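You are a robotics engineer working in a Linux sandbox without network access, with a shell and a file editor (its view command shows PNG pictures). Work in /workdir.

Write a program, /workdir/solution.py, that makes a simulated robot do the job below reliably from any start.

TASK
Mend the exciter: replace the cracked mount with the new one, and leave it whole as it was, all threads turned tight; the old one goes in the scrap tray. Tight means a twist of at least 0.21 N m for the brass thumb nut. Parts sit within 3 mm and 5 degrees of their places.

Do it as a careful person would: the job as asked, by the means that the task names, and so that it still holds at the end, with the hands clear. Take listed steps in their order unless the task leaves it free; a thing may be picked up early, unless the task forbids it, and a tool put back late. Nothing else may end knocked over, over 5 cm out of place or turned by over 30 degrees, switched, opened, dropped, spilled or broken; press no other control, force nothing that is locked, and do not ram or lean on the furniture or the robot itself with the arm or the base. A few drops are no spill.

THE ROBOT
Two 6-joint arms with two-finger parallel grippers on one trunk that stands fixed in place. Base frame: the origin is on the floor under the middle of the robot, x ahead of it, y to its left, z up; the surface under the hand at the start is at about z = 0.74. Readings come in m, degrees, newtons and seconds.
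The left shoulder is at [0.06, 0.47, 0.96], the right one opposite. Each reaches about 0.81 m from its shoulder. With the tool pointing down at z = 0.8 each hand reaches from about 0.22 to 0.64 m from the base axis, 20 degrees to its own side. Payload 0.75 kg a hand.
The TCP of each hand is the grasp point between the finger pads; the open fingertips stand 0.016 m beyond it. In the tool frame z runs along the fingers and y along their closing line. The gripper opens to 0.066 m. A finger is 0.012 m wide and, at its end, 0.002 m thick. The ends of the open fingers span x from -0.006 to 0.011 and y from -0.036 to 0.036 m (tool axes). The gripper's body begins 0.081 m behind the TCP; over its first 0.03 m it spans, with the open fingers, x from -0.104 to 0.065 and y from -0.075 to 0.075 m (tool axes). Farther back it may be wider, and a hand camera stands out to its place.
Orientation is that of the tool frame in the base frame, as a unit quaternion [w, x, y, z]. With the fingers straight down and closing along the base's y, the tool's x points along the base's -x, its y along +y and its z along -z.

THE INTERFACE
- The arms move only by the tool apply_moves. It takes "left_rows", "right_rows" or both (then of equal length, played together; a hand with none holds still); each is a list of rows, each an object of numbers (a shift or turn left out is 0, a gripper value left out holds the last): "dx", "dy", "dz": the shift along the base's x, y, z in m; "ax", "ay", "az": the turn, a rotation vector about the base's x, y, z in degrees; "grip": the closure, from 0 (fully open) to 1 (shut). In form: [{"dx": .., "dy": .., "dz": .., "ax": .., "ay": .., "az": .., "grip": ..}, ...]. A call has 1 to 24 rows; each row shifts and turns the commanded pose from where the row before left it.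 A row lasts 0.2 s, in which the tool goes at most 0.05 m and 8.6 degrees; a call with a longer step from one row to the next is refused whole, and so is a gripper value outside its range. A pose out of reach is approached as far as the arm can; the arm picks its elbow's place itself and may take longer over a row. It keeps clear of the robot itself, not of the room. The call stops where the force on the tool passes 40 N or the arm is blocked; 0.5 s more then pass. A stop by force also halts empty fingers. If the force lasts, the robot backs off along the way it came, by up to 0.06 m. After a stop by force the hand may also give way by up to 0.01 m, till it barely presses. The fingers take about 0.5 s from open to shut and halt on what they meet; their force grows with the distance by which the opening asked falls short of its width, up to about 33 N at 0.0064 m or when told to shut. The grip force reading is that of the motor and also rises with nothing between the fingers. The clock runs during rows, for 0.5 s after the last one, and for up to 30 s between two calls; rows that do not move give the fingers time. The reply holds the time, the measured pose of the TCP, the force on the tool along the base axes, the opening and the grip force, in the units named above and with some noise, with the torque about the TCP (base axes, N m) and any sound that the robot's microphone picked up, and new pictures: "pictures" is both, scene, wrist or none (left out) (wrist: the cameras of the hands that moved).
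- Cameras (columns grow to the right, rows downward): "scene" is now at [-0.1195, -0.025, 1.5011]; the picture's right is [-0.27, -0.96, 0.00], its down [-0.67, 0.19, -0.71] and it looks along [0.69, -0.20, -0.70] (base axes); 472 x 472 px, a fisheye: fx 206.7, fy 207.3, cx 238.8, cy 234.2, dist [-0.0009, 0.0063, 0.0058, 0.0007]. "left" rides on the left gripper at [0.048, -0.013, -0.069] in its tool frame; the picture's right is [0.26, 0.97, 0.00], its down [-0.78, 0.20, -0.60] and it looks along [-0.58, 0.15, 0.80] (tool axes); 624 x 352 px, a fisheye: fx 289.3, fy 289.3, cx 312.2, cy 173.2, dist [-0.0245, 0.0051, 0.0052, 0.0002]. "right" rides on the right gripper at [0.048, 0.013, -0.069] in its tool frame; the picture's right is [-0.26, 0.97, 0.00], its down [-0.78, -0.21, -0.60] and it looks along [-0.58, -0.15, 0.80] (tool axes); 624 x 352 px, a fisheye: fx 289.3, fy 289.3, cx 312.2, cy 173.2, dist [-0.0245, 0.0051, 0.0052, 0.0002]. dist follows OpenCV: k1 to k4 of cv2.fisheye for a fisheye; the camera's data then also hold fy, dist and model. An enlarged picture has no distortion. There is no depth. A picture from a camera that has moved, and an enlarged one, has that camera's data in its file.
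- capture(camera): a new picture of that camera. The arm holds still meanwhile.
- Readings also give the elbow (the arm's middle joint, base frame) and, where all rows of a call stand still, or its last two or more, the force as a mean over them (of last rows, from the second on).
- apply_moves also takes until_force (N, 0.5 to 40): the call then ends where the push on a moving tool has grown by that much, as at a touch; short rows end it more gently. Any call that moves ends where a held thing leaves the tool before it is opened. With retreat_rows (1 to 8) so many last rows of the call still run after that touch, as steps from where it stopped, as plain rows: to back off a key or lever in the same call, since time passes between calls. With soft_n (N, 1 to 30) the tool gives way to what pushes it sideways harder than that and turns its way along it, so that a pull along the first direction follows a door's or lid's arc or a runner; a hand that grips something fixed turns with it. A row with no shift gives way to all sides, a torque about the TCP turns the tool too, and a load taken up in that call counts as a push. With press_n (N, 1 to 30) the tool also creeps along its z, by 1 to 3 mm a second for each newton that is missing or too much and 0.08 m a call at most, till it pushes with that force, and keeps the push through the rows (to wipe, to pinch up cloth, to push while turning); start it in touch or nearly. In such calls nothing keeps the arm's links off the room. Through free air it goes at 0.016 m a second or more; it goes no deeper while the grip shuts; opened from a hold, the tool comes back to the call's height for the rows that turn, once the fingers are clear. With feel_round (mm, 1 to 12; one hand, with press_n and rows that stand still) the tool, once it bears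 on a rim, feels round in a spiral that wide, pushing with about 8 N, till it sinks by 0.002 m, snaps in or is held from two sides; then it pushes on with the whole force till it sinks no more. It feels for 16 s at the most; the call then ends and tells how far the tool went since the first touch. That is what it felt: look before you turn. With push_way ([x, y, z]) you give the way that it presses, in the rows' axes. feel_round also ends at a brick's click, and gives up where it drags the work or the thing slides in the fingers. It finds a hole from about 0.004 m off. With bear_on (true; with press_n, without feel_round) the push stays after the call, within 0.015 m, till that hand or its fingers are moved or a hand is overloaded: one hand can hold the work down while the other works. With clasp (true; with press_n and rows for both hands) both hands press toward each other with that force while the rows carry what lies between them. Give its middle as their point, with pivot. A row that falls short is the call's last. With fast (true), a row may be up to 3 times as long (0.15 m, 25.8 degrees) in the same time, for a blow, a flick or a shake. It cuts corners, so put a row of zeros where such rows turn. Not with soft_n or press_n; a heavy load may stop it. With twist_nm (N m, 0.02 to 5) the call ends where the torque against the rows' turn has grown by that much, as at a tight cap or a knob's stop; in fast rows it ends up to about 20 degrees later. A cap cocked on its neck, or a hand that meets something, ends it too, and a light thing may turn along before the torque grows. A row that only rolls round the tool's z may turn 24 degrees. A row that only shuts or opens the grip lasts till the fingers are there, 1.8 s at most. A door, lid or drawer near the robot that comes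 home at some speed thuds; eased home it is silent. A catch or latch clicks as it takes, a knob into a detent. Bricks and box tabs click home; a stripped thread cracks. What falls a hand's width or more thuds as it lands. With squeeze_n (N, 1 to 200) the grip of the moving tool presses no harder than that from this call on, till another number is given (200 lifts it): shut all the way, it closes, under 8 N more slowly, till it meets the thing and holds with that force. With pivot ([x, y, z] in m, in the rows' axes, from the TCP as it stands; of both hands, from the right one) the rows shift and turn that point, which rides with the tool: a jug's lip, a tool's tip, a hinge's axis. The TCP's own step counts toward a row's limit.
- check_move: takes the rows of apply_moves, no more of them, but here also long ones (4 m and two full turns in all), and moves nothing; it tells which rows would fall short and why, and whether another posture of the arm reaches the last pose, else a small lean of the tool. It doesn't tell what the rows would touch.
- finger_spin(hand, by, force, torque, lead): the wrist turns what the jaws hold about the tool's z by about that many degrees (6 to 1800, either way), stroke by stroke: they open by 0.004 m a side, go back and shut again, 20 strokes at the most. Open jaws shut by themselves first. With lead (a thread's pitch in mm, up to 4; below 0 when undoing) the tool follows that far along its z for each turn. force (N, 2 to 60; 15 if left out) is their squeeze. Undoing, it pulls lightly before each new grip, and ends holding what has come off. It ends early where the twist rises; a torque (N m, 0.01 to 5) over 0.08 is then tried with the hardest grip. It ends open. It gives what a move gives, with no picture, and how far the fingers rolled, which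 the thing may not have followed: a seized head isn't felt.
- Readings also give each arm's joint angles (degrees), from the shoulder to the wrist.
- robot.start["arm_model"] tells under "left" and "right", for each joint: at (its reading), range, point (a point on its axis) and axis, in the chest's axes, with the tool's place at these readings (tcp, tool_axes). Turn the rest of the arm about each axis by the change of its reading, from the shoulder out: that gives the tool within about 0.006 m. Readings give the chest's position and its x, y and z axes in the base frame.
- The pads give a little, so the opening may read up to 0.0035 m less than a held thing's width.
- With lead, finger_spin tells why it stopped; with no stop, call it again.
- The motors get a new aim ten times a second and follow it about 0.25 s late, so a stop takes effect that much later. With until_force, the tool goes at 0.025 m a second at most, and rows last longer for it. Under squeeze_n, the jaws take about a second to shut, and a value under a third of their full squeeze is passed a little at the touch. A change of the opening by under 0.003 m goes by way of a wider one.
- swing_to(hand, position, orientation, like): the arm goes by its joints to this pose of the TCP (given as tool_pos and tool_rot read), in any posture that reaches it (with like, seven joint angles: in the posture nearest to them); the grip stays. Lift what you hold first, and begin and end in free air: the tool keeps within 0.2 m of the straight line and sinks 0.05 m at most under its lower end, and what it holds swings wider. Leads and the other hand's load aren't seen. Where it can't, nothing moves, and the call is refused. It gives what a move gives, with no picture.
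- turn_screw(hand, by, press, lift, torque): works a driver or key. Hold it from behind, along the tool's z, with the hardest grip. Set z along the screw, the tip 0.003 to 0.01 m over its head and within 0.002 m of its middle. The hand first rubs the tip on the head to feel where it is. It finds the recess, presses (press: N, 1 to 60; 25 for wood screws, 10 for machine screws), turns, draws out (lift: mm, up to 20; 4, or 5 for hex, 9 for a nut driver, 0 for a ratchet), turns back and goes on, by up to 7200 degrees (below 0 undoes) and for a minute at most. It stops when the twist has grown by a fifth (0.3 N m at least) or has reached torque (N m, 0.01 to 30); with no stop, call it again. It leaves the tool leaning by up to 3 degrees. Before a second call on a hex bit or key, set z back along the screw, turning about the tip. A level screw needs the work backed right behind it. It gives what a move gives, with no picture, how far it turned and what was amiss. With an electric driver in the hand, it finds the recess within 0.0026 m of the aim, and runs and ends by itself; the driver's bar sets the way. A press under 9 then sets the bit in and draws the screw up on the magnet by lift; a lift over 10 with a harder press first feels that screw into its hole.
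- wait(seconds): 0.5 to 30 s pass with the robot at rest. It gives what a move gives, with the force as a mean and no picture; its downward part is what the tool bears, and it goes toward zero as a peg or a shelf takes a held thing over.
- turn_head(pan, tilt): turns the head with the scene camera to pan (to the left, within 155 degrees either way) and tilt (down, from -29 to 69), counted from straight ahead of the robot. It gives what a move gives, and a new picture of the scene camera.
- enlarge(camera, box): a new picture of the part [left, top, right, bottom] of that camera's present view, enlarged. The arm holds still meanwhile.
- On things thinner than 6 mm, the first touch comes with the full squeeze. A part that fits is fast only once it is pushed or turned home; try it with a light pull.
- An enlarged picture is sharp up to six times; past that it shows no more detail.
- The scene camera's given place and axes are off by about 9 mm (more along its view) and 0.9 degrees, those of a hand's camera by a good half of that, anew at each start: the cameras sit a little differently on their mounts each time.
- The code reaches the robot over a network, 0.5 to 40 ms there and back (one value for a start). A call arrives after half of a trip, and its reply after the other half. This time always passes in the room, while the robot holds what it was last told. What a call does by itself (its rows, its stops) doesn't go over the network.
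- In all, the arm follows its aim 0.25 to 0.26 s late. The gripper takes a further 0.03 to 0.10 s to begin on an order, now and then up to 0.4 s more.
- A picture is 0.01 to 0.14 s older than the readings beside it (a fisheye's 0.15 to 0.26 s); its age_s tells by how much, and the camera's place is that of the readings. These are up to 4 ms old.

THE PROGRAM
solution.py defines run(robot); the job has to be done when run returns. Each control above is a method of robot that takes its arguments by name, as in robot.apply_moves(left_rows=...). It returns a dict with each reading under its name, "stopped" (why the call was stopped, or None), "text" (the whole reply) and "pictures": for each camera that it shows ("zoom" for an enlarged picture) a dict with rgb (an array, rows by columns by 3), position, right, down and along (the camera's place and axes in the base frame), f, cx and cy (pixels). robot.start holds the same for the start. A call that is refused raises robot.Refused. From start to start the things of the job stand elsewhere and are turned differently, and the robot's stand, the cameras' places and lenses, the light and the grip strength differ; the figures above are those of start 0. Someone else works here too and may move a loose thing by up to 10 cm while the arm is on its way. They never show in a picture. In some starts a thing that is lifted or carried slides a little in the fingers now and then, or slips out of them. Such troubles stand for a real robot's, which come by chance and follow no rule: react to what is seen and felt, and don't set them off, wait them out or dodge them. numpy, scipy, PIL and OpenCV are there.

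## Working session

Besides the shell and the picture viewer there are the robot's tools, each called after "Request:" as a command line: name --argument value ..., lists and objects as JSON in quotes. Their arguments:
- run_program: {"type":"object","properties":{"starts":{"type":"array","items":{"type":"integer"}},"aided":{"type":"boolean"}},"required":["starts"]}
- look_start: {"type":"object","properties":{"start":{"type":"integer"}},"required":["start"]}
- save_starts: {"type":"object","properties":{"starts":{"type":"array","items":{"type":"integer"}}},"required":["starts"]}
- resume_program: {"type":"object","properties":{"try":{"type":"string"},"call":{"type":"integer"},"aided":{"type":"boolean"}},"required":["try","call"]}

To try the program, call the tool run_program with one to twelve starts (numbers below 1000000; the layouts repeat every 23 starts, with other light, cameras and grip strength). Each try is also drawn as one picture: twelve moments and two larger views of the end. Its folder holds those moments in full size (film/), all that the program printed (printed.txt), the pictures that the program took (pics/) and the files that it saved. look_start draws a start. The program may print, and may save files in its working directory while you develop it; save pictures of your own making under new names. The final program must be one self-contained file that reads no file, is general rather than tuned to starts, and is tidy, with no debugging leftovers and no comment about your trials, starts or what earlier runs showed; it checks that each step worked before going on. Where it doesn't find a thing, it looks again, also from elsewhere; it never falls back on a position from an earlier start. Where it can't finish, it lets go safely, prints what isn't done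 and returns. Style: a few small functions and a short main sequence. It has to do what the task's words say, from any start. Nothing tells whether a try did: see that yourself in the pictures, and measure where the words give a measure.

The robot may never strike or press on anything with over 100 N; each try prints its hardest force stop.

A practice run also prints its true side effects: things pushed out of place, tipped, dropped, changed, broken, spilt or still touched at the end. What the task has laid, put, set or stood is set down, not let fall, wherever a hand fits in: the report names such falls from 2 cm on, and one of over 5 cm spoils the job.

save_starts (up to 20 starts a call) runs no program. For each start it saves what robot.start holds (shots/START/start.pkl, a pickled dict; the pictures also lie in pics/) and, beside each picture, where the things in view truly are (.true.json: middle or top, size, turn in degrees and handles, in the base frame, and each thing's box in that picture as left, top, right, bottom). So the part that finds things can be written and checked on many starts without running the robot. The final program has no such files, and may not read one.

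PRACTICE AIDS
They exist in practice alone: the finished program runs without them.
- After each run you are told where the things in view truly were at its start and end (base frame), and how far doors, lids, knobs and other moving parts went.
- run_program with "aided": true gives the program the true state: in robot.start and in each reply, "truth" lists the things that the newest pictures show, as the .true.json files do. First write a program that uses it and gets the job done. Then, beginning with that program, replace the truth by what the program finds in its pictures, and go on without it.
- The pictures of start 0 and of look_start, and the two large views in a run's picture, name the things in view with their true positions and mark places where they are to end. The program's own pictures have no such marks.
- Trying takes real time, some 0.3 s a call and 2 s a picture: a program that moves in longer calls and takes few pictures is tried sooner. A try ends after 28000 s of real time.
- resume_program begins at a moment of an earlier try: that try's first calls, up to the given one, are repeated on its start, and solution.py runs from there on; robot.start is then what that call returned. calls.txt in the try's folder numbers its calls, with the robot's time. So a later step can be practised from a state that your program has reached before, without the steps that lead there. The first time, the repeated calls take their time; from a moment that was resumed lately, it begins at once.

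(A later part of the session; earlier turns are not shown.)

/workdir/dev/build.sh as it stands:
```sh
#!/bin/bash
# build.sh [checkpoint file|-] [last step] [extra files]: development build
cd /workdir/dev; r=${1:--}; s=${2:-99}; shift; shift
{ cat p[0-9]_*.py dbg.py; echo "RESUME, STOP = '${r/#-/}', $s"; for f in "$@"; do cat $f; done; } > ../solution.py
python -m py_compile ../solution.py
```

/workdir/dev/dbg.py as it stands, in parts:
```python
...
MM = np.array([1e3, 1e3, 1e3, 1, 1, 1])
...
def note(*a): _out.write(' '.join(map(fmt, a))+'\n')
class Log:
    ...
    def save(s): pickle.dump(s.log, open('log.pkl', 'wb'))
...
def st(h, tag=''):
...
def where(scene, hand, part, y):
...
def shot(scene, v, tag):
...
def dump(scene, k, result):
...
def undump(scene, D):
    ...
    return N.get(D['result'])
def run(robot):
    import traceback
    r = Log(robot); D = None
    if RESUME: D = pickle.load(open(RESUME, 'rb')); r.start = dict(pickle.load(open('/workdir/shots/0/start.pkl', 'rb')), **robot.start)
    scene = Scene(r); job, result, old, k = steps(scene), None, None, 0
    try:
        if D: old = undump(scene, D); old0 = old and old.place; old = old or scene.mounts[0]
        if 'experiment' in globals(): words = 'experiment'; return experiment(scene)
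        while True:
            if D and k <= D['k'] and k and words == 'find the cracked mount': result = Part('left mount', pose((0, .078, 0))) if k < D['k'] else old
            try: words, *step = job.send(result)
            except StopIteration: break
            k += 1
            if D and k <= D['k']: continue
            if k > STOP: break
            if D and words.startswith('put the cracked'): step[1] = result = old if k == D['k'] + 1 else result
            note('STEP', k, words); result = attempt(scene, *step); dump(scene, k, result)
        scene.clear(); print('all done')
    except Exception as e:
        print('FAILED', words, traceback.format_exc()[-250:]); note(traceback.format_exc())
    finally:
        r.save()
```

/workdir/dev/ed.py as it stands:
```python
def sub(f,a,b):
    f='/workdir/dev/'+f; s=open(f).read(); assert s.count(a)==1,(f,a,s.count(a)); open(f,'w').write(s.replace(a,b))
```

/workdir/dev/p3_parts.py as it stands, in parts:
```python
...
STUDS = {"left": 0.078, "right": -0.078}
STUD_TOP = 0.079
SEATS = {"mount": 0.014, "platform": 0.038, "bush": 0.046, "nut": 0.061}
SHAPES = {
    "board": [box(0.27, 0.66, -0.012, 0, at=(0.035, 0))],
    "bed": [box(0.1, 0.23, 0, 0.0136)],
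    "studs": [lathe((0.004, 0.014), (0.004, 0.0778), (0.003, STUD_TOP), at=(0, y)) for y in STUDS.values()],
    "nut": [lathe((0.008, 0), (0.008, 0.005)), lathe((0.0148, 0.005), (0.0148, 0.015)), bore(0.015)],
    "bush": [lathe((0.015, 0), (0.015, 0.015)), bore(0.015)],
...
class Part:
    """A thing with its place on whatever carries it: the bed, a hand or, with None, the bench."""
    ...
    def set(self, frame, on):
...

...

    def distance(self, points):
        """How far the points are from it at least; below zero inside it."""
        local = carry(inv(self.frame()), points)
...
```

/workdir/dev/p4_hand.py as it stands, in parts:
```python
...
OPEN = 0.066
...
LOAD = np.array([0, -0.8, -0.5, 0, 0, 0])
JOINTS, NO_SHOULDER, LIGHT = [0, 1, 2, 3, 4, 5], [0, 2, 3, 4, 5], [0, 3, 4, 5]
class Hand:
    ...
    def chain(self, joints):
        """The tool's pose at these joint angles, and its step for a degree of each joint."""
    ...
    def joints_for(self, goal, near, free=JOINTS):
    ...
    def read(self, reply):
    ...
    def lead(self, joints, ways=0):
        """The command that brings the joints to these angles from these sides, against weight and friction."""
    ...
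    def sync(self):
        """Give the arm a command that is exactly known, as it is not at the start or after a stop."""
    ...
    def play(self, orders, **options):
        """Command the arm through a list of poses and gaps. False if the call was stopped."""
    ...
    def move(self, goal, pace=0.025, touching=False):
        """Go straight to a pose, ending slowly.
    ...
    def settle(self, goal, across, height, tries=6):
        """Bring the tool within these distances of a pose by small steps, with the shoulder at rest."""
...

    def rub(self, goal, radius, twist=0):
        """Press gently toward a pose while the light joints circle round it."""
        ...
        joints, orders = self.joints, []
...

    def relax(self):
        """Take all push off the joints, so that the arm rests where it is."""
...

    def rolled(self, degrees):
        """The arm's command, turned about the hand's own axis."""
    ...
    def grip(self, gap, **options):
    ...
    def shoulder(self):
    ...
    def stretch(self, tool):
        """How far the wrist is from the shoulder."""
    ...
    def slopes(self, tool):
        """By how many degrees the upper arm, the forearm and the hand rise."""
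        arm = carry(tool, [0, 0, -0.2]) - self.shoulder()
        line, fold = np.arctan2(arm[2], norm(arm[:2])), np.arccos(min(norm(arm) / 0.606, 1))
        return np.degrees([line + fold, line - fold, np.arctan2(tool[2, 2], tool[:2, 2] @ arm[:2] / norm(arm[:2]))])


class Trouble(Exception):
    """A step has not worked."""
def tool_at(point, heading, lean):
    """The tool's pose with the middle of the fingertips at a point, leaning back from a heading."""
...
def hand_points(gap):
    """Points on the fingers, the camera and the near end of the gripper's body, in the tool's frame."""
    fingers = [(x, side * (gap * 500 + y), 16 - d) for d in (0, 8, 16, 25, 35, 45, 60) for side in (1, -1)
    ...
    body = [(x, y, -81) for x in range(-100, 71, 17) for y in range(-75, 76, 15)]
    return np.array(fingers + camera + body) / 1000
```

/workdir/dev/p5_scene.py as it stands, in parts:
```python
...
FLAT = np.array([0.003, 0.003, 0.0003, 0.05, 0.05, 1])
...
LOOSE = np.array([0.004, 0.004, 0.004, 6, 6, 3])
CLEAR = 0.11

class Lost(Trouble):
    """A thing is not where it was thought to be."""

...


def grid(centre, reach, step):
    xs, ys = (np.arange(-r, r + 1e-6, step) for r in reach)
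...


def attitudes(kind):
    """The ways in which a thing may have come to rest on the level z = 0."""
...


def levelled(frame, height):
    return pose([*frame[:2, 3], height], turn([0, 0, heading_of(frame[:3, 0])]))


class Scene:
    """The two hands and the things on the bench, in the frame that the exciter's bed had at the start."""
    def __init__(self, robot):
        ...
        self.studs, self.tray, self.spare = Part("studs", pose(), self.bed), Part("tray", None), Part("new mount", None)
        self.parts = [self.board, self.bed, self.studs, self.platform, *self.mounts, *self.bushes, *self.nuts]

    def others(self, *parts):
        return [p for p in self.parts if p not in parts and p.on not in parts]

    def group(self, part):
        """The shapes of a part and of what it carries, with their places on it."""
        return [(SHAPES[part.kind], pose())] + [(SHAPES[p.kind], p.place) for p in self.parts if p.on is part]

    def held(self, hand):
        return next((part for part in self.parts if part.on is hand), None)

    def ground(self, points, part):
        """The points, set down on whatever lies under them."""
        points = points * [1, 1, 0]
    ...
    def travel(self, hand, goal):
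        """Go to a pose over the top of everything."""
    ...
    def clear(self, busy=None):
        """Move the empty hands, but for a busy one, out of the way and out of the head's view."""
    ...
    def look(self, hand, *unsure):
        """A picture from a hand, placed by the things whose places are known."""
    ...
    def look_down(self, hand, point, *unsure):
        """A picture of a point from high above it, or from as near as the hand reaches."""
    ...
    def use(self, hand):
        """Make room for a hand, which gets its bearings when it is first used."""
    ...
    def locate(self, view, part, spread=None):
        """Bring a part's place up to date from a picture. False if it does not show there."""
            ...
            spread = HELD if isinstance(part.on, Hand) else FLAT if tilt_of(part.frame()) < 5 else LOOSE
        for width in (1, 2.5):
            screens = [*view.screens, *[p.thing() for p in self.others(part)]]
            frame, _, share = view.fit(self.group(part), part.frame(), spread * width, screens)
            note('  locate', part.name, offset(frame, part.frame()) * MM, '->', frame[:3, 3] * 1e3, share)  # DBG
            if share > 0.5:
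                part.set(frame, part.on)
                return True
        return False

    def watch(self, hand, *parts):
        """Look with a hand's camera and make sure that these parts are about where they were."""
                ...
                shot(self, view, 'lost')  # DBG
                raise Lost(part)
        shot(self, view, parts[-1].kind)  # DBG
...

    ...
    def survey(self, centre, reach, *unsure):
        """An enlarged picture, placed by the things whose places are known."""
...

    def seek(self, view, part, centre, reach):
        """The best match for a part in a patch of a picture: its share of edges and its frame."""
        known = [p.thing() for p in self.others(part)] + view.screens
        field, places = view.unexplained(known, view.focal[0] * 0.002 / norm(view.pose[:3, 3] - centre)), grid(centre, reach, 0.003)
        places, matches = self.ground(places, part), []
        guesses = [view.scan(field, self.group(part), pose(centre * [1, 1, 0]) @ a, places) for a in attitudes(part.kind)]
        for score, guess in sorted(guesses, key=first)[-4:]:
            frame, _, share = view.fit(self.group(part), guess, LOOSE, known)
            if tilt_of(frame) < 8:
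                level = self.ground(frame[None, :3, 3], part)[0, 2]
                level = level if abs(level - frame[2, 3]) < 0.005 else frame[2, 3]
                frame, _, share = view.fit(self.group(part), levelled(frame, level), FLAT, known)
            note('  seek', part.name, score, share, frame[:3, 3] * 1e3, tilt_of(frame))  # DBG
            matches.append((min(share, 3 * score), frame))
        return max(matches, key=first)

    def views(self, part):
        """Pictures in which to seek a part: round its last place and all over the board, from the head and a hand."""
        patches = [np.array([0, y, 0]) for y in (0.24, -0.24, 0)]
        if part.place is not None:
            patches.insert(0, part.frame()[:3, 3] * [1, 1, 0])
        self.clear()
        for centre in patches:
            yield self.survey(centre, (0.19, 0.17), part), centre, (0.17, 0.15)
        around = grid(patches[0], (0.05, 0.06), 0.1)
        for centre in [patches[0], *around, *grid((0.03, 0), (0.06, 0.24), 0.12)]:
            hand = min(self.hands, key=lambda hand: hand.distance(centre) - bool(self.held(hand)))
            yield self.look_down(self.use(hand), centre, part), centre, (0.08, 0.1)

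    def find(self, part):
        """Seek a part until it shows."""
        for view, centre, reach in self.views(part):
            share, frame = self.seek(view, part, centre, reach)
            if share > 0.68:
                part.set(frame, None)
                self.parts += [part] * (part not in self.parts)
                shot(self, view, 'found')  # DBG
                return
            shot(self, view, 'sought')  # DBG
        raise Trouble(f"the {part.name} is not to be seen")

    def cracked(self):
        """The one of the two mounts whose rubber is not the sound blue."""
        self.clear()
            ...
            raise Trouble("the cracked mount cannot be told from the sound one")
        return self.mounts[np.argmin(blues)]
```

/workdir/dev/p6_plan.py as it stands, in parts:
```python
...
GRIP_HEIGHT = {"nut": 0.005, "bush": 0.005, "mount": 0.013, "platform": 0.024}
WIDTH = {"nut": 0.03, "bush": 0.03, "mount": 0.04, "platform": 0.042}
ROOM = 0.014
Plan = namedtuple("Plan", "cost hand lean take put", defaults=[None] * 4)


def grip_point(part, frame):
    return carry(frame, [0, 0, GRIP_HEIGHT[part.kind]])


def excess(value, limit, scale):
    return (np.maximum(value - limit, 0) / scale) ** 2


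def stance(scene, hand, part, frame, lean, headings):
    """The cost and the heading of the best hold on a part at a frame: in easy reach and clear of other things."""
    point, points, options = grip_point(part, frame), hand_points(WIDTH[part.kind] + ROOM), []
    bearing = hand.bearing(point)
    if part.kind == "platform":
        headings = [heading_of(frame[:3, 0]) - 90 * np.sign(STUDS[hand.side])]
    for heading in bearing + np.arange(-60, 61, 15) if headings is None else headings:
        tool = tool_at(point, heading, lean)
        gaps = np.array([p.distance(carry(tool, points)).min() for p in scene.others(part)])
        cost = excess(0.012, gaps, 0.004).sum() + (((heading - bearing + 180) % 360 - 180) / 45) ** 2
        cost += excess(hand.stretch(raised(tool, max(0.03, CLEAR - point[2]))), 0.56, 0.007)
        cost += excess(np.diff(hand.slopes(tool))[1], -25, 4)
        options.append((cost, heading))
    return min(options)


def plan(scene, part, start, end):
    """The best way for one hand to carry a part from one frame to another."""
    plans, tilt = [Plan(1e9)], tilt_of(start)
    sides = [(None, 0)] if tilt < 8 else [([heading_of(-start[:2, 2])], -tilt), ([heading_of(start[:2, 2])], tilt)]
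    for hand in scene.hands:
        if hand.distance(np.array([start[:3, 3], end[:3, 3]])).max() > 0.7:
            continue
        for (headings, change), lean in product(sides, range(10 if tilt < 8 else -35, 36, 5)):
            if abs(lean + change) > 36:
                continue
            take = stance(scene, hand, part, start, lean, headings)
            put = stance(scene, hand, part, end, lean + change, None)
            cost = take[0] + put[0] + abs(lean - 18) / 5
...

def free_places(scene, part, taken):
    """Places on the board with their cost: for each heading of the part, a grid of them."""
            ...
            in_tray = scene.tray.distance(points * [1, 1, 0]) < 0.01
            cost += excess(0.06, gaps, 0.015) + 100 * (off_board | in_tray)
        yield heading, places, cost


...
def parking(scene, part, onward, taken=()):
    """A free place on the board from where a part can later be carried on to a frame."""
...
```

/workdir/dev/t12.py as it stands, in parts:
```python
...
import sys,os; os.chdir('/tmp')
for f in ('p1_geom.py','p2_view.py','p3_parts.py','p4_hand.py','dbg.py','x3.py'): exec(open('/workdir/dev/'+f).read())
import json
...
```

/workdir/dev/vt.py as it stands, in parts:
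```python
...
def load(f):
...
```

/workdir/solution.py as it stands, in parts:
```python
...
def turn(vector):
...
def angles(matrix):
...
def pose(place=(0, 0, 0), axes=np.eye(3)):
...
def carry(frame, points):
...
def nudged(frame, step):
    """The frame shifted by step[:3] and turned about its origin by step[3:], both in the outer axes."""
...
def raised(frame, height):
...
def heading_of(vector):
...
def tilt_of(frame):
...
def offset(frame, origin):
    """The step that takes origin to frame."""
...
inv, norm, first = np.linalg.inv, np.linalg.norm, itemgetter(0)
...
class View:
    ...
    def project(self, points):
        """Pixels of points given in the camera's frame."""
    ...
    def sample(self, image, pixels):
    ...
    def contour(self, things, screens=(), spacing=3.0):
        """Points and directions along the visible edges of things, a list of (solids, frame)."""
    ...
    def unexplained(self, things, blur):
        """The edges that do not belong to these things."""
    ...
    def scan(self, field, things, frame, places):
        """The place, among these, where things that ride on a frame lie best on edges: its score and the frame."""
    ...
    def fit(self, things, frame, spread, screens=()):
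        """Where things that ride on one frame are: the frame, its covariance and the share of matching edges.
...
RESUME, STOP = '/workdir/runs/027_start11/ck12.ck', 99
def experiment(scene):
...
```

```bash
cd /workdir/dev; grep -h blue ../runs/027_start*/notes.txt
python - <<'E'
from ed import sub
# ---- hand
sub('p4_hand.py', open('p4_hand.py').read().split('    def rub(')[1].split('    def relax')[0].join(['    def rub(','']), '''    def feel(self, goal, twist=0):
        """Bear lightly on what lies under a pose and feel round it with the light joints, till the hand sinks."""
        extra = np.zeros(6)
        for k in range(14):
            size = np.clip(k - 2, 0, 8) / 4000
            step = size * np.array([np.cos(2.4 * k), np.sin(2.4 * k), 0, 0, 0, twist * np.sin(1.3 * k)])
            above = self.frame()[2, 3] > goal[2, 3] + 0.002
            aim = self.joints_for(nudged(goal, step), self.joints, NO_SHOULDER if above else LIGHT)
            aim[2] += np.degrees(0.001 if above else 0.005) / abs(np.degrees(self.chain(aim)[1][2, 2]))
            self.play([self.lead(aim + extra, np.sign((aim - self.joints).round(1)))] * 2)
            note('   feel', k, offset(self.frame(), goal) * MM, step[:2] * 1e3, np.array(self.reply[self.side + '_contact_force']))  # DBG
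            if self.frame()[2, 3] < goal[2, 3] - 0.0035:
                return
            extra[LIGHT] = (0.7 * extra + 0.5 * (aim - self.joints)).clip(-0.8, 0.8)[LIGHT]

''')
sub('p4_hand.py','''        """By how many degrees the upper arm, the forearm and the hand rise."""
        arm = carry(tool, [0, 0, -0.2]) - self.shoulder()
        line, fold = np.arctan2(arm[2], norm(arm[:2])), np.arccos(min(norm(arm) / 0.606, 1))
        return np.degrees([line + fold, line - fold, np.arctan2(tool[2, 2], tool[:2, 2] @ arm[:2] / norm(arm[:2]))])
''','''        """By how many degrees the upper arm rises, the wrist bends, and the forearm rolls to bend it that way."""
        arm = carry(tool, [0, 0, -0.2]) - self.shoulder()
        line, fold = np.degrees([np.arctan2(arm[2], norm(arm[:2])), np.arccos(min(norm(arm) / 0.606, 1))])
        ahead, aside, up = tool[:3, 2] @ turn([0, 0, heading_of(arm)]) @ turn([0, fold - line, 0])
        return line + fold, np.degrees(np.arccos(ahead)), abs(heading_of([-up, aside]))
''')
sub('p4_hand.py','''    return np.array(fingers + camera + body) / 1000''','''    body += [(x, y, z) for x in (-100, 65) for y in range(-60, 61, 20) for z in range(-100, -181, -20)]
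    return np.array(fingers + camera + body) / 1000''')
sub('p4_hand.py','the camera and the near end of the gripper','the camera and the gripper')
# ---- parts
sub('p3_parts.py','''    def distance(self, points):''','''    def corners(self, frame):
        return carry(frame, np.vstack([solid.ends.reshape(-1, 3) for solid in SHAPES[self.kind]]))

    def distance(self, points):''')
sub('p3_parts.py','SHAPES = {','ROUND = {"mount": 0.024, "bush": 0.015, "nut": 0.015}\nSHAPES = {')
# ---- scene
s=open('p5_scene.py').read()
sub('p5_scene.py', s[s.index('class Lost'):s.index('def grid')], '')
sub('p5_scene.py', s[s.index('def attitudes'):s.index('def levelled')], '''def attitudes(part):
    """The ways in which a thing may have come to rest on the level z = 0."""
    if part.kind not in ROUND:
        return [pose(axes=turn([0, 0, heading])) for heading in range(-90, 90, 6)]
    tilts = [(0, 0), *[(25, heading) for heading in range(0, 360, 90)]]
    tilts += [(90, heading) for heading in range(0, 360 if part.kind == "nut" else 180, 30)]
    tilts += [(180, 0)] * (part.kind == "nut")
    frames = [pose(axes=turn([0, 0, heading]) @ turn([0, tilt, 0])) for tilt, heading in tilts]
    return [landed(part, frame, np.zeros(3)) for frame in frames]


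def landed(part, frame, point):
    """The frame, shifted so that the part rests on a point."""
    middle = carry(frame, [0, 0, ROUND.get(part.kind, 0) / 2])
    return pose(point - [*middle[:2], part.corners(frame)[:, 2].min()]) @ frame


def blueness(view, points):
    pixels = view.project(carry(inv(view.pose), points))
    return -np.median(view.sample(view.lab, pixels[None])[..., 2])


''')
sub('p5_scene.py','''        self.parts = [self.board, self.bed, self.studs, self.platform, *self.mounts, *self.bushes, *self.nuts]
''','''        self.parts = [self.board, self.bed, self.studs, self.platform, *self.mounts, *self.bushes, *self.nuts]
        self.missing = {}

    def lose(self, part, view=None):
        """Note that a part has to be sought, first in this picture. Gives the trouble to raise."""
        self.missing[part] = view
        return Trouble(f"the {part.name} is not where it was")

    def stud_under(self, part):
        """Where across the bed a part sits on the studs, or None."""
        place = inv(self.bed.frame()) @ part.frame()
        seats = [0] if part is self.platform else STUDS.values() if part.kind in ROUND else []
        return next((y for y in seats if norm(place[:2, 3] - [0, y]) < 0.005 and place[2, 3] < STUD_TOP - 0.002), None)
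''')
sub('p5_scene.py','''        for width in (1, 2.5):
            screens = [*view.screens, *[p.thing() for p in self.others(part)]]
''','''        screens = [*view.screens, *[p.thing() for p in self.others(part)]]
        if part is self.bed and len(view.contour([part.thing()], screens)[0]) < 70:
            note('  bed hidden')  # DBG
            return True
        for width in (1, 2.5):
''')
sub('p5_scene.py','''            if share > 0.5:
                part.set(frame, part.on)''','''            if share > (0.58 if part.kind in ROUND else 0.5):
                part.set(frame, part.on)''')
sub('p5_scene.py','raise Lost(part)','raise self.lose(part, view)')
s=open('p5_scene.py').read()
sub('p5_scene.py', s[s.index('    def seek('):], '''    def seek(self, view, part, centre, reach):
        """The best match for a part in a patch of a picture: its share of edges and its frame."""
        known = [p.thing() for p in self.others(part)] + view.screens
        field = view.unexplained(known, view.focal[0] * 0.002 / norm(view.pose[:3, 3] - centre))
        places, matches = self.ground(grid(centre, reach, 0.003), part), []
        guesses = [view.scan(field, self.group(part), pose(centre) @ frame, places) for frame in attitudes(part)]
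        for score, guess in sorted(guesses, key=first)[-5:]:
            frame, _, share = view.fit(self.group(part), guess, LOOSE, known)
            if not 8 < tilt_of(frame) < 172:
                low = part.corners(frame).mean(0) * [1, 1, 0]
                level = self.ground(low[None], part)[0]
                flat = levelled(frame, frame[2, 3]) @ pose(axes=turn([180 * (tilt_of(frame) > 90), 0, 0]))
                if abs(part.corners(flat)[:, 2].min() - level[2]) < 0.005:
                    flat = landed(part, flat, np.r_[flat[:2, 3], level[2]])
                frame, _, share = view.fit(self.group(part), flat, FLAT, known)
            note('  seek', part.name, score, share, frame[:3, 3] * 1e3, tilt_of(frame))  # DBG
            matches.append((min(share, 3 * score), frame))
        return max(matches, key=first)

    def way_up(self, view, part, frame):
        """A bush is the same at both ends. The new mount has its grey face on top."""
        if part.kind not in ("bush", "mount"):
            return frame
        ends = [frame, frame @ pose((0, 0, ROUND[part.kind]), turn([180, 0, 0]))]
        sight = view.pose[:3, 3] - frame[:3, 3]
        far, near = sorted(ends, key=lambda end: end[:3, 2] @ sight)
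        if part is self.spare and near[:3, 2] @ sight > 0.25 * norm(sight):
            ring = [turn([0, 0, angle]) @ [0.011, 0, ROUND["mount"]] for angle in range(0, 360, 15)]
            note('  face', blueness(view, carry(near, ring)))  # DBG
            return far if blueness(view, carry(near, ring)) > 14 else near
        return min(ends, key=tilt_of)

    def views(self, part):
        """Pictures in which to seek a part: round its last place and all over the board, from the head and a hand."""
        patches = [np.array([0, y, 0]) for y in (0.24, -0.24, 0)]
        if part.place is not None:
            patches.insert(0, part.frame()[:3, 3] * [1, 1, 0])
        if self.missing.get(part):
            yield self.missing[part], patches[0], (0.04, 0.04)
        self.clear()
        for centre in patches:
            yield self.survey(centre, (0.19, 0.17), part), centre, (0.17, 0.15)
        around = grid(patches[0], (0.05, 0.06), 0.1)
        for centre in [patches[0], *around, *grid((0.03, 0), (0.06, 0.24), 0.12)]:
            hand = min(self.hands, key=lambda hand: hand.distance(centre) - bool(self.held(hand)))
            yield self.look_down(self.use(hand), centre, part), centre, (0.08, 0.1)

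    def find(self, part):
        """Seek a part until it shows."""
        for view, centre, reach in self.views(part):
            share, frame = self.seek(view, part, centre, reach)
            if share > 0.7:
                part.set(self.way_up(view, part, frame), None)
                if self.stud_under(part) is not None:
                    part.set(part.frame(), self.bed)
                self.parts += [part] * (part not in self.parts)
                self.missing.pop(part, None)
                shot(self, view, 'found')  # DBG
                return
            shot(self, view, 'sought')  # DBG
        raise Trouble(f"the {part.name} is not to be seen")

    def cracked(self):
        """The one of the two mounts whose rubber is not the sound blue."""
        self.clear()
        view = self.survey(self.bed.frame()[:3, 3], (0.08, 0.14))
        blues = []
        for mount in self.mounts:
            facing = heading_of(view.pose[:3, 3] - mount.frame()[:3, 3])
            side = [turn([0, 0, facing + a]) @ [0.018, 0, z] for a in range(-50, 51, 10) for z in (0.004, 0.008, 0.012)]
            blues.append(blueness(view, mount.frame()[:3, 3] + np.array(side)))
        note('blue', np.array(blues)); shot(self, view, 'mounts')  # DBG
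        if np.ptp(blues) < 5:
            raise Trouble("the cracked mount cannot be told from the sound one")
        return self.mounts[np.argmin(blues)]
''')
# ---- plan
s=open('p6_plan.py').read()
sub('p6_plan.py', s[s.index('ROOM = '):s.index('def free_places')], '''ROOM = 0.014
LEANS = (-38, 44)
Plan = namedtuple("Plan", "cost hand lean take put", defaults=[None] * 4)


def grip_point(part, frame):
    """Where the fingertips go: on a part that has fallen over, just under its widest place."""
    if tilt_of(frame) < 45:
        return carry(frame, [0, 0, GRIP_HEIGHT[part.kind]])
    widest = carry(frame, [0, 0, 0.01 if part.kind == "nut" else ROUND[part.kind] / 2])
    return np.r_[widest[:2], max(widest[2] - 0.004, part.corners(frame)[:, 2].min() + 0.004)]


def excess(value, limit, scale):
    return (np.maximum(value - limit, 0) / scale) ** 2


def stance(scene, hand, part, point, lean, headings):
    """The cost and the heading of the best hold at a point: in easy reach and clear of other things."""
    points, bearing, options = hand_points(WIDTH[part.kind] + ROOM), hand.bearing(point), []
    for heading in headings or bearing + np.arange(-60, 61, 15):
        tool, swing = tool_at(point, heading, lean), abs((heading - bearing + 180) % 360 - 180)
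        _, bend, roll = hand.slopes(tool)
        cost = (swing / 45) ** 2 + excess(swing, 110, 3) + excess(25, bend, 4) + excess(roll, 80, 4)
        cost += excess(hand.stretch(raised(tool, max(0.03, CLEAR - point[2]))), 0.56, 0.007)
        cost += excess(carry(tool, [0, 0, -0.2])[0], 0.15, 0.02)
        if cost < 500:
            near = [p for p in scene.others(part) if p.distance(point[None])[0] < 0.25]
            cost += sum(excess(0.012, p.distance(carry(tool, points)).min(), 0.004) for p in near)
        options.append((cost, heading))
    return min(options)


def holds(hand, part, start, end):
    """The ways to hold a part: the headings when taking and putting it, and by how much the lean has to change."""
    tilt = tilt_of(start)
    if part is not None and part.kind == "platform":
        return [(*[[heading_of(frame[:3, 0]) - 90 * np.sign(STUDS[hand.side])] for frame in (start, end)], 0)]
    if tilt < 8:
        return [(None, None, 0)]
    return [([heading_of(way * start[:2, 2])] if tilt < 172 else None, None, way * tilt) for way in (1, -1)]


def plan(scene, part, start, end):
    """The best way for one hand to carry a part from one frame to another.

    A part that has fallen over is turned so far toward upright that it tips the rest of the way, or on to its side.
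    """
    plans, spare = [Plan(1e9)], np.interp(tilt_of(start), [45, 90, 180], [0, 25, 100])
    points = grip_point(part, start), grip_point(part, raised(end, 0.007 * (spare > 10)))
    for hand in [hand for hand in scene.hands if hand.distance(np.array(points)).max() < 0.7]:
        for takes, puts, change in holds(hand, part, start, end):
            for lean in np.linspace(*LEANS, 13) if change else range(10, 36, 5):
                later = np.clip(lean + change, *LEANS)
                cost = excess(abs(lean + change - later), spare, 3) + (abs(lean - 18) + abs(later - 18)) / 10
                if cost > 50:
                    continue
                take = stance(scene, hand, part, points[0], lean, takes)
                put = stance(scene, hand, part, points[1], later, puts)
                if part.kind == "platform":
                    low, high = (hand.slopes(tool_at(p, h[1], lean))[0] for p, h in zip(points, (take, put)))
                    cost += excess(high, low, 0.7)
                plans.append(Plan(cost + take[0] + put[0], hand, lean, take[1], put[1]))
    return min(plans, key=first)


''')
sub('p6_plan.py','if part is not None and part.kind','if part.kind')
sub('p6_plan.py','''            cost += excess(0.06, gaps, 0.015)''','''            cost += excess(0.06 if tilt_of(part.frame()) < 45 else 0.1, gaps, 0.015)''')
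E
cat > p7_work.py <<'E'


# ---------------------------------------------------------------- carrying

FIRM, GENTLE = 200, 9


def reach_for(scene, hand, part, goal):
    """Lower the open fingers round a part, to the pose that goal() gives once it has been seen from close by."""
    hand.grip(WIDTH[part.kind] + ROOM, squeeze_n=FIRM)
    above = 0.038 if part.kind == "platform" else 0.018 if tilt_of(part.frame()) < 45 else 0.032
    scene.travel(hand, raised(goal(), above + 0.03))
    scene.watch(hand, part.on or part)
    hand.move(raised(goal(), above))
    scene.watch(hand, part.on or part)
    hand.settle(goal(), 0.002, 1)
    hand.move(goal(), pace=0.008)
    hand.settle(goal(), 0.0012, 0.002)
    st(hand, 'at')  # DBG


def grips(hand, part):
    return -0.008 < hand.gap - WIDTH[part.kind] < 0.003


def squeeze_for(scene, part):
    """A small part binds on its stud unless the fingers let it find its own way."""
    return GENTLE if part.kind in ROUND and scene.stud_under(part) is not None else FIRM


def take(scene, part, end):
    """Pick a part up so that it can be put at a frame. Gives the plan for that."""
    way = plan(scene, part, part.frame(), end)
    note('PLAN', part.name, end[:3, 3] * 1e3, way.cost, way.hand and way.hand.side, *way[2:])  # DBG
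    if way.cost > 500:
        raise Trouble(f"the {part.name} is out of reach")
    hand = scene.use(way.hand)
    reach_for(scene, hand, part, lambda: tool_at(grip_point(part, part.frame()), way.take, way.lean))
    hand.play([0, hand.order, hand.order], squeeze_n=squeeze_for(scene, part))
    st(hand, 'shut')  # DBG
    if not grips(hand, part):
        raise scene.lose(part)
    part.set(part.frame(), hand)
    hand.load = LOAD.copy() if part.kind == "platform" else None
    hand.move(raised(hand.frame(), CLEAR - part.frame()[2, 3]), pace=0.012)
    hand.play([hand.order], squeeze_n=FIRM)
    st(hand, 'lifted')  # DBG
    scene.watch(hand, part)
    if part.frame()[2, 3] < CLEAR - 0.015:
        raise Trouble(f"the {part.name} does not come up")
    return way


def holding(part, frame, heading):
    """The tool's pose that holds a part at a frame.

    A round part is turned to suit the hand's heading, and is left aslant where the hand cannot lean far enough.
    """
    tool = inv(part.place)
    if part.kind == "platform":
        return frame @ tool
    upright = pose(axes=turn([0, 0, 90 - heading_of(tool[:3, 1])]))
    lean = heading_of((upright @ tool)[[2, 0], 2] * [-1, 1])
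    aslant = pose(axes=turn([0, 0, heading]) @ turn([0, lean - np.clip(lean, *LEANS), 0])) @ upright
    return landed(part, aslant, frame[:3, 3]) @ tool


def let_go(hand, part):
    hand.load = None
    hand.relax()
    hand.grip(WIDTH[part.kind] + ROOM, squeeze_n=FIRM)
    hand.move(raised(hand.frame(), 0.045 if part.kind == "platform" else 0.035), pace=0.01)


def put(scene, part, place, heading):
    """Set the part in the hand down at a place on the board or in the tray."""
    hand = part.on
    if place.on:
        scene.travel(hand, raised(holding(part, place.frame(), heading), 0.06))
        scene.watch(hand, place.on, part)
        hand.move(raised(holding(part, place.frame(), heading), 0.02))
    else:
        scene.travel(hand, raised(holding(part, place.frame(), heading), 0.02))
    scene.watch(hand, part)
    hand.move(raised(holding(part, place.frame(), heading), -0.004), pace=0.006, touching=True)
    st(hand, 'down'); note('  part', offset(part.frame(), place.frame())[:3] * 1e3, tilt_of(part.frame()))  # DBG
    if part.corners(part.frame())[:, 2].min() > place.frame()[2, 3] + 0.008:
        raise Trouble(f"the {part.name} does not come down")
    aslant = tilt_of(part.frame()) > 12
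    part.set(levelled(part.frame(), place.frame()[2, 3]), None)
    let_go(hand, part)
    view = scene.look(hand, part)
    shot(scene, view, 'put')  # DBG
    if aslant or not scene.locate(view, part):
        scene.lose(part, view)
        scene.find(part)


def shift(scene, part, place):
    put(scene, part, place, take(scene, part, place.frame()).put)


def stand_up(scene, part, onward):
    """Put a part on its foot, if it is not; from its head that takes two goes."""
    for _ in range(6):
        if tilt_of(part.frame()) < 8:
            return
        shift(scene, part, parking(scene, part, onward))
    raise Trouble(f"the {part.name} does not stand up")


def bring(scene, part, end):
    """Where no hand can carry a part to a frame in one go, take it halfway first."""
    for _ in range(2):
        stand_up(scene, part, end)
        if plan(scene, part, part.frame(), end).cost < 25:
            return
        shift(scene, part, parking(scene, part, end))


def over_stud(scene, y, height=STUD_TOP):
    return scene.bed.frame() @ pose((0, y, height))


def take_off(scene, part, y):
    """Lay a part of the exciter aside on the board, leaving room there for the platform."""
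    if part.kind == "nut" and part.on is scene.bed:
        unscrew(scene, part)
    kept = [parking(scene, scene.platform, over_stud(scene, 0))] if part is not scene.platform else []
    shift(scene, part, parking(scene, part, over_stud(scene, y), kept))
    stand_up(scene, part, over_stud(scene, y))


def in_tray(scene, part):
    middle = part.corners(inv(scene.tray.frame()) @ part.frame()).mean(0)
    return (np.abs(middle) < [0.04, 0.05, 0.03]).all()


def scrap(scene, part):
    place = Part(part.name, pose((0, 0, 0.004)), scene.tray)
    if tilt_of(part.frame()) < 8 or not in_tray(scene, part):
        bring(scene, part, place.frame())
        shift(scene, part, place)
    if not in_tray(scene, part):
        raise Trouble(f"the {part.name} is not in the tray")


def off_stud(scene, part, y, height):
    """How far a part is from a height on the stud at y."""
    where(scene, part.on, part, y)  # DBG
    return (inv(over_stud(scene, y, height)) @ part.frame())[:3, 3]


def slip_on(scene, part, y, heading):
    """Get the part in the hand over the tip of the stud. The platform hides the studs, so look from aside first."""
    hand = part.on

    def goal(above):
        return holding(part, over_stud(scene, y, STUD_TOP + above), heading)

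    aside = 0.5 * offset(hand.frame(), goal(0.022)) * (part.kind == "platform") * [1, 1, 0, 1, 1, 1]
    for _ in range(5):
        scene.travel(hand, nudged(goal(0.022), aside))
        scene.watch(hand, scene.bed, part)
        if aside.any():
            hand.move(goal(0.022))
        hand.move(goal(0.006))
        scene.watch(hand, scene.bed, part)
        hand.settle(goal(0.004), 0.0008, 0.003)
        off_stud(scene, part, y, STUD_TOP)  # DBG
        hand.feel(goal(0), 600 * (part.kind == "platform"))
        scene.watch(hand, scene.bed, part)
        miss = off_stud(scene, part, y, STUD_TOP)
        if miss[2] < -0.0025 and norm(miss[:2]) < 0.003:
            return
    raise Trouble(f"the {part.name} does not go on")


def slide_down(scene, part, y, heading, seat):
    hand = part.on
    hand.play([hand.order], squeeze_n=squeeze_for(scene, part))
    for _ in range(3):
        hand.move(holding(part, over_stud(scene, y, seat - 0.004), heading), pace=0.006, touching=True)
        scene.watch(hand, scene.bed, part)
        if norm(off_stud(scene, part, y, seat)) < 0.004:
            return
    raise Trouble(f"the {part.name} does not go down")


def put_on(scene, part, y):
    """Put a part on the stud at y, or the platform on both."""
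    seat = SEATS[part.kind] + THREAD * (part.kind == "nut")
    bring(scene, part, over_stud(scene, y))
    way = take(scene, part, over_stud(scene, y))
    slip_on(scene, part, y, way.put)
    slide_down(scene, part, y, way.put, seat)
    part.place, part.on = pose((0, y, seat)), scene.bed
    let_go(way.hand, part)
    if abs(gauge(scene, way.hand, part) - seat) > 0.003:
        raise scene.lose(part)
    if part.kind != "nut":
        part.place = pose((0, y, seat))


def gauge(scene, hand, part):
    """Measure how high a part sits on its stud."""
    view, y = scene.look(hand, part), scene.stud_under(part)
    for thing, spread in ((scene.bed, FLAT), (part, np.array([0.0004, 0.0004, 0.002, 0.3, 0.3, 0.1]))):
        if not scene.locate(view, thing, spread):
            shot(scene, view, 'lost')  # DBG
            raise scene.lose(thing, view)
    part.place = pose((0, y, part.place[2, 3]))
    note('  GAUGE', part.name, (part.place[2, 3] - SEATS[part.kind]) * 1e3); shot(scene, view, 'gauge')  # DBG
    return part.place[2, 3]


# ---------------------------------------------------------------- the thumb nuts

THREAD = 0.007
TWIST = 0.3


def nut_pose(scene, hand, nut):
    """The hand on a nut, leaning no more than its reach asks."""
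    point = over_stud(scene, scene.stud_under(nut), (SEATS["nut"] + nut.place[2, 3]) / 2 + 0.007)[:3, 3]
    low, bearing = point * [1, 1, 0] + [0, 0, 0.07], hand.bearing(point)
    lean = next((lean for lean in range(35) if hand.stretch(tool_at(low, bearing, lean)) < 0.56 + lean / 1500), 35)
    return tool_at(point, bearing, lean) @ pose((0.001, 0, 0))


def reach_nut(scene, nut):
    hand = scene.use(min(scene.hands, key=lambda hand: hand.distance(nut.frame()[:3, 3])))
    reach_for(scene, hand, nut, lambda: nut_pose(scene, hand, nut))
    return hand


def wind(hand, goal):
    """Open the fingers and roll them round to a pose."""
    if not hand.synced:
        hand.grip(0.04)
        hand.sync()
    hand.play([0.04, hand.rolled(angles(inv(hand.frame()) @ goal)[2])])


def stroke(hand, goal, degrees, squeeze):
    start = goal @ pose(axes=turn([0, 0, -degrees / 2]))
    wind(hand, start)
    hand.settle(start, 0.0025, 0.0025)
    hand.play([0, hand.rolled(degrees)], squeeze_n=squeeze)
    st(hand, '  stroke')  # DBG


def spin(scene, hand, nut, way):
    """Run a nut along its thread with a light grip, down or up. True once it has stood still at the end."""
    end = SEATS["nut"] + THREAD * (way < 0)
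    for _ in range(14):
        last, goal = nut.place[2, 3], nut_pose(scene, hand, nut)
        span = 100 if tilt_of(goal) > 164 else 72
        for _ in range(round(500 / span)):
            stroke(hand, goal, way * span, 10)
        wind(hand, goal)
        if (last - gauge(scene, hand, nut)) * way < 0.0005 and (last - end) * way < 0.001:
            return True
    return False


def unscrew(scene, nut):
    hand = reach_nut(scene, nut)
    stroke(hand, nut_pose(scene, hand, nut), -40, FIRM)
    if not spin(scene, hand, nut, -1):
        raise Trouble(f"the {nut.name} does not come undone")


def tighten(scene, nut):
    hand = reach_nut(scene, nut)
    if not spin(scene, hand, nut, 1):
        raise Trouble(f"the {nut.name} does not run down")
    for _ in range(8):
        start = nut_pose(scene, hand, nut) @ pose(axes=turn([0, 0, -15]))
        wind(hand, start)
        hand.settle(start, 0.0015, 0.002)
        hand.grip(0, squeeze_n=FIRM)
        st(hand, 'tight0')  # DBG
        stopped = not hand.play([hand.rolled(1.5 * step) for step in range(1, 21)], twist_nm=TWIST)
        st(hand, 'tight1')  # DBG
        if stopped:
            let_go(hand, nut)
            return gauge(scene, hand, nut)
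    raise Trouble(f"the {nut.name} does not get tight")


# ---------------------------------------------------------------- the job

def release(scene):
    """Set down what is held, let go of all else and lift the hands."""
    for hand in scene.hands:
        part = scene.held(hand)
        if part and grips(hand, part):
            hand.play([hand.order], squeeze_n=squeeze_for(scene, part))
            put(scene, part, parking(scene, part, part.frame()), heading_of(hand.frame()[:3, 1]) - 90)
        elif part:
            part.set(part.frame(), None)
            scene.lose(part)
            hand.load = None
        if hand.frame()[2, 3] < CLEAR + 0.04:
            hand.grip(min(max(hand.gap + 0.01, 0.04), OPEN))
            hand.sync()
            hand.move(raised(hand.frame(), CLEAR + 0.05 - hand.frame()[2, 3]))


def attempt(scene, step, *things):
    """Do a step; where it fails, let go, seek what has been lost and try again."""
    trouble = None
    for _ in range(6):
        try:
            if trouble:
                release(scene)
                for part in list(scene.missing):
                    scene.find(part)
            return step(scene, *things)
        except (Trouble, scene.robot.Refused) as error:
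            trouble = error
            note('TROUBLE', step.__name__, str(error)); print('TROUBLE', step.__name__, str(error)[:90])  # DBG
    raise Trouble(trouble)


def steps(scene):
    """The job, step by step: what each one is, its function and what it works on."""
    yield "find the exciter", Scene.find_exciter
    for part in (scene.tray, scene.spare):
        yield f"find the {part.name}", Scene.find, part
    stacks = list(zip(STUDS.values(), scene.nuts, scene.bushes))
    for y, nut, bush in stacks[::-1]:
        yield f"take off the {nut.name}", take_off, nut, y
        yield f"take off the {bush.name}", take_off, bush, y
    yield "take off the platform", take_off, scene.platform, 0
    yield "find the cracked mount", Scene.find_cracked
    yield "put the cracked mount in the tray", scrap, scene.cracked
    yield "put on the new mount", put_on, scene.spare, STUDS[scene.cracked.name.split()[0]]
    yield "put on the platform", put_on, scene.platform, 0
    for y, nut, bush in stacks:
        yield f"put on the {bush.name}", put_on, bush, y
        yield f"put on the {nut.name}", put_on, nut, y
        yield f"tighten the {nut.name}", tighten, nut
E
python - <<'E'
from ed import sub
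sub('p5_scene.py','def cracked(self):\n        """The one of','def find_cracked(self):\n        """Find the one of')
sub('p5_scene.py','        return self.mounts[np.argmin(blues)]','        self.cracked = self.mounts[np.argmin(blues)]')
sub('p5_scene.py','self.missing = {}','self.missing, self.cracked = {}, None')
s=open('dbg.py').read()
sub('dbg.py', s[s.index('def run(robot)'):], '''def run(robot):
    import traceback
    r = Log(robot); D = None; words = 'start'
    if RESUME: D = pickle.load(open(RESUME, 'rb')); r.start = dict(pickle.load(open('/workdir/shots/0/start.pkl', 'rb')), **robot.start)
    scene = Scene(r); k = 0
    try:
        if D: undump(scene, D); scene.cracked = scene.mounts[0]
        if 'experiment' in globals(): words = 'experiment'; experiment(scene)
        for k, (words, *step) in enumerate(steps(scene), 1):
            if D and k <= globals().get('DONE', D['k']): continue
            if k > STOP: break
            note('STEP', k, words); attempt(scene, *step); dump(scene, k, None)
        scene.clear(); print('all done')
    except Exception as e:
        print('FAILED', words, traceback.format_exc()[-250:]); note(traceback.format_exc())
    finally:
        r.save()
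''')
E
echo "DONE = 10" > x5.py; ./build.sh /workdir/runs/027_start11/ck12.ck 99 x5.py; python -m pyflakes ../solution.py 2>/dev/null | head
```

```text
blue [-12.9 24.6]
blue [-7.8 25.6]
blue [-12.4 28.3]
```

```bash
cd /workdir; cd dev; wc -l p*.py dbg.py; cat build.sh
```

```text
   92 p1_geom.py
  148 p2_view.py
   61 p3_parts.py
  250 p4_hand.py
  270 p5_scene.py
  113 p6_plan.py
  344 p7_work.py
   17 plot.py
   66 dbg.py
 1361 total
#!/bin/bash
# build.sh [checkpoint file|-] [last step] [extra files]: development build
cd /workdir/dev; r=${1:--}; s=${2:-99}; shift; shift
{ cat p[0-9]_*.py dbg.py; echo "RESUME, STOP = '${r/#-/}', $s"; for f in "$@"; do cat $f; done; } > ../solution.py
python -m py_compile ../solution.py
```

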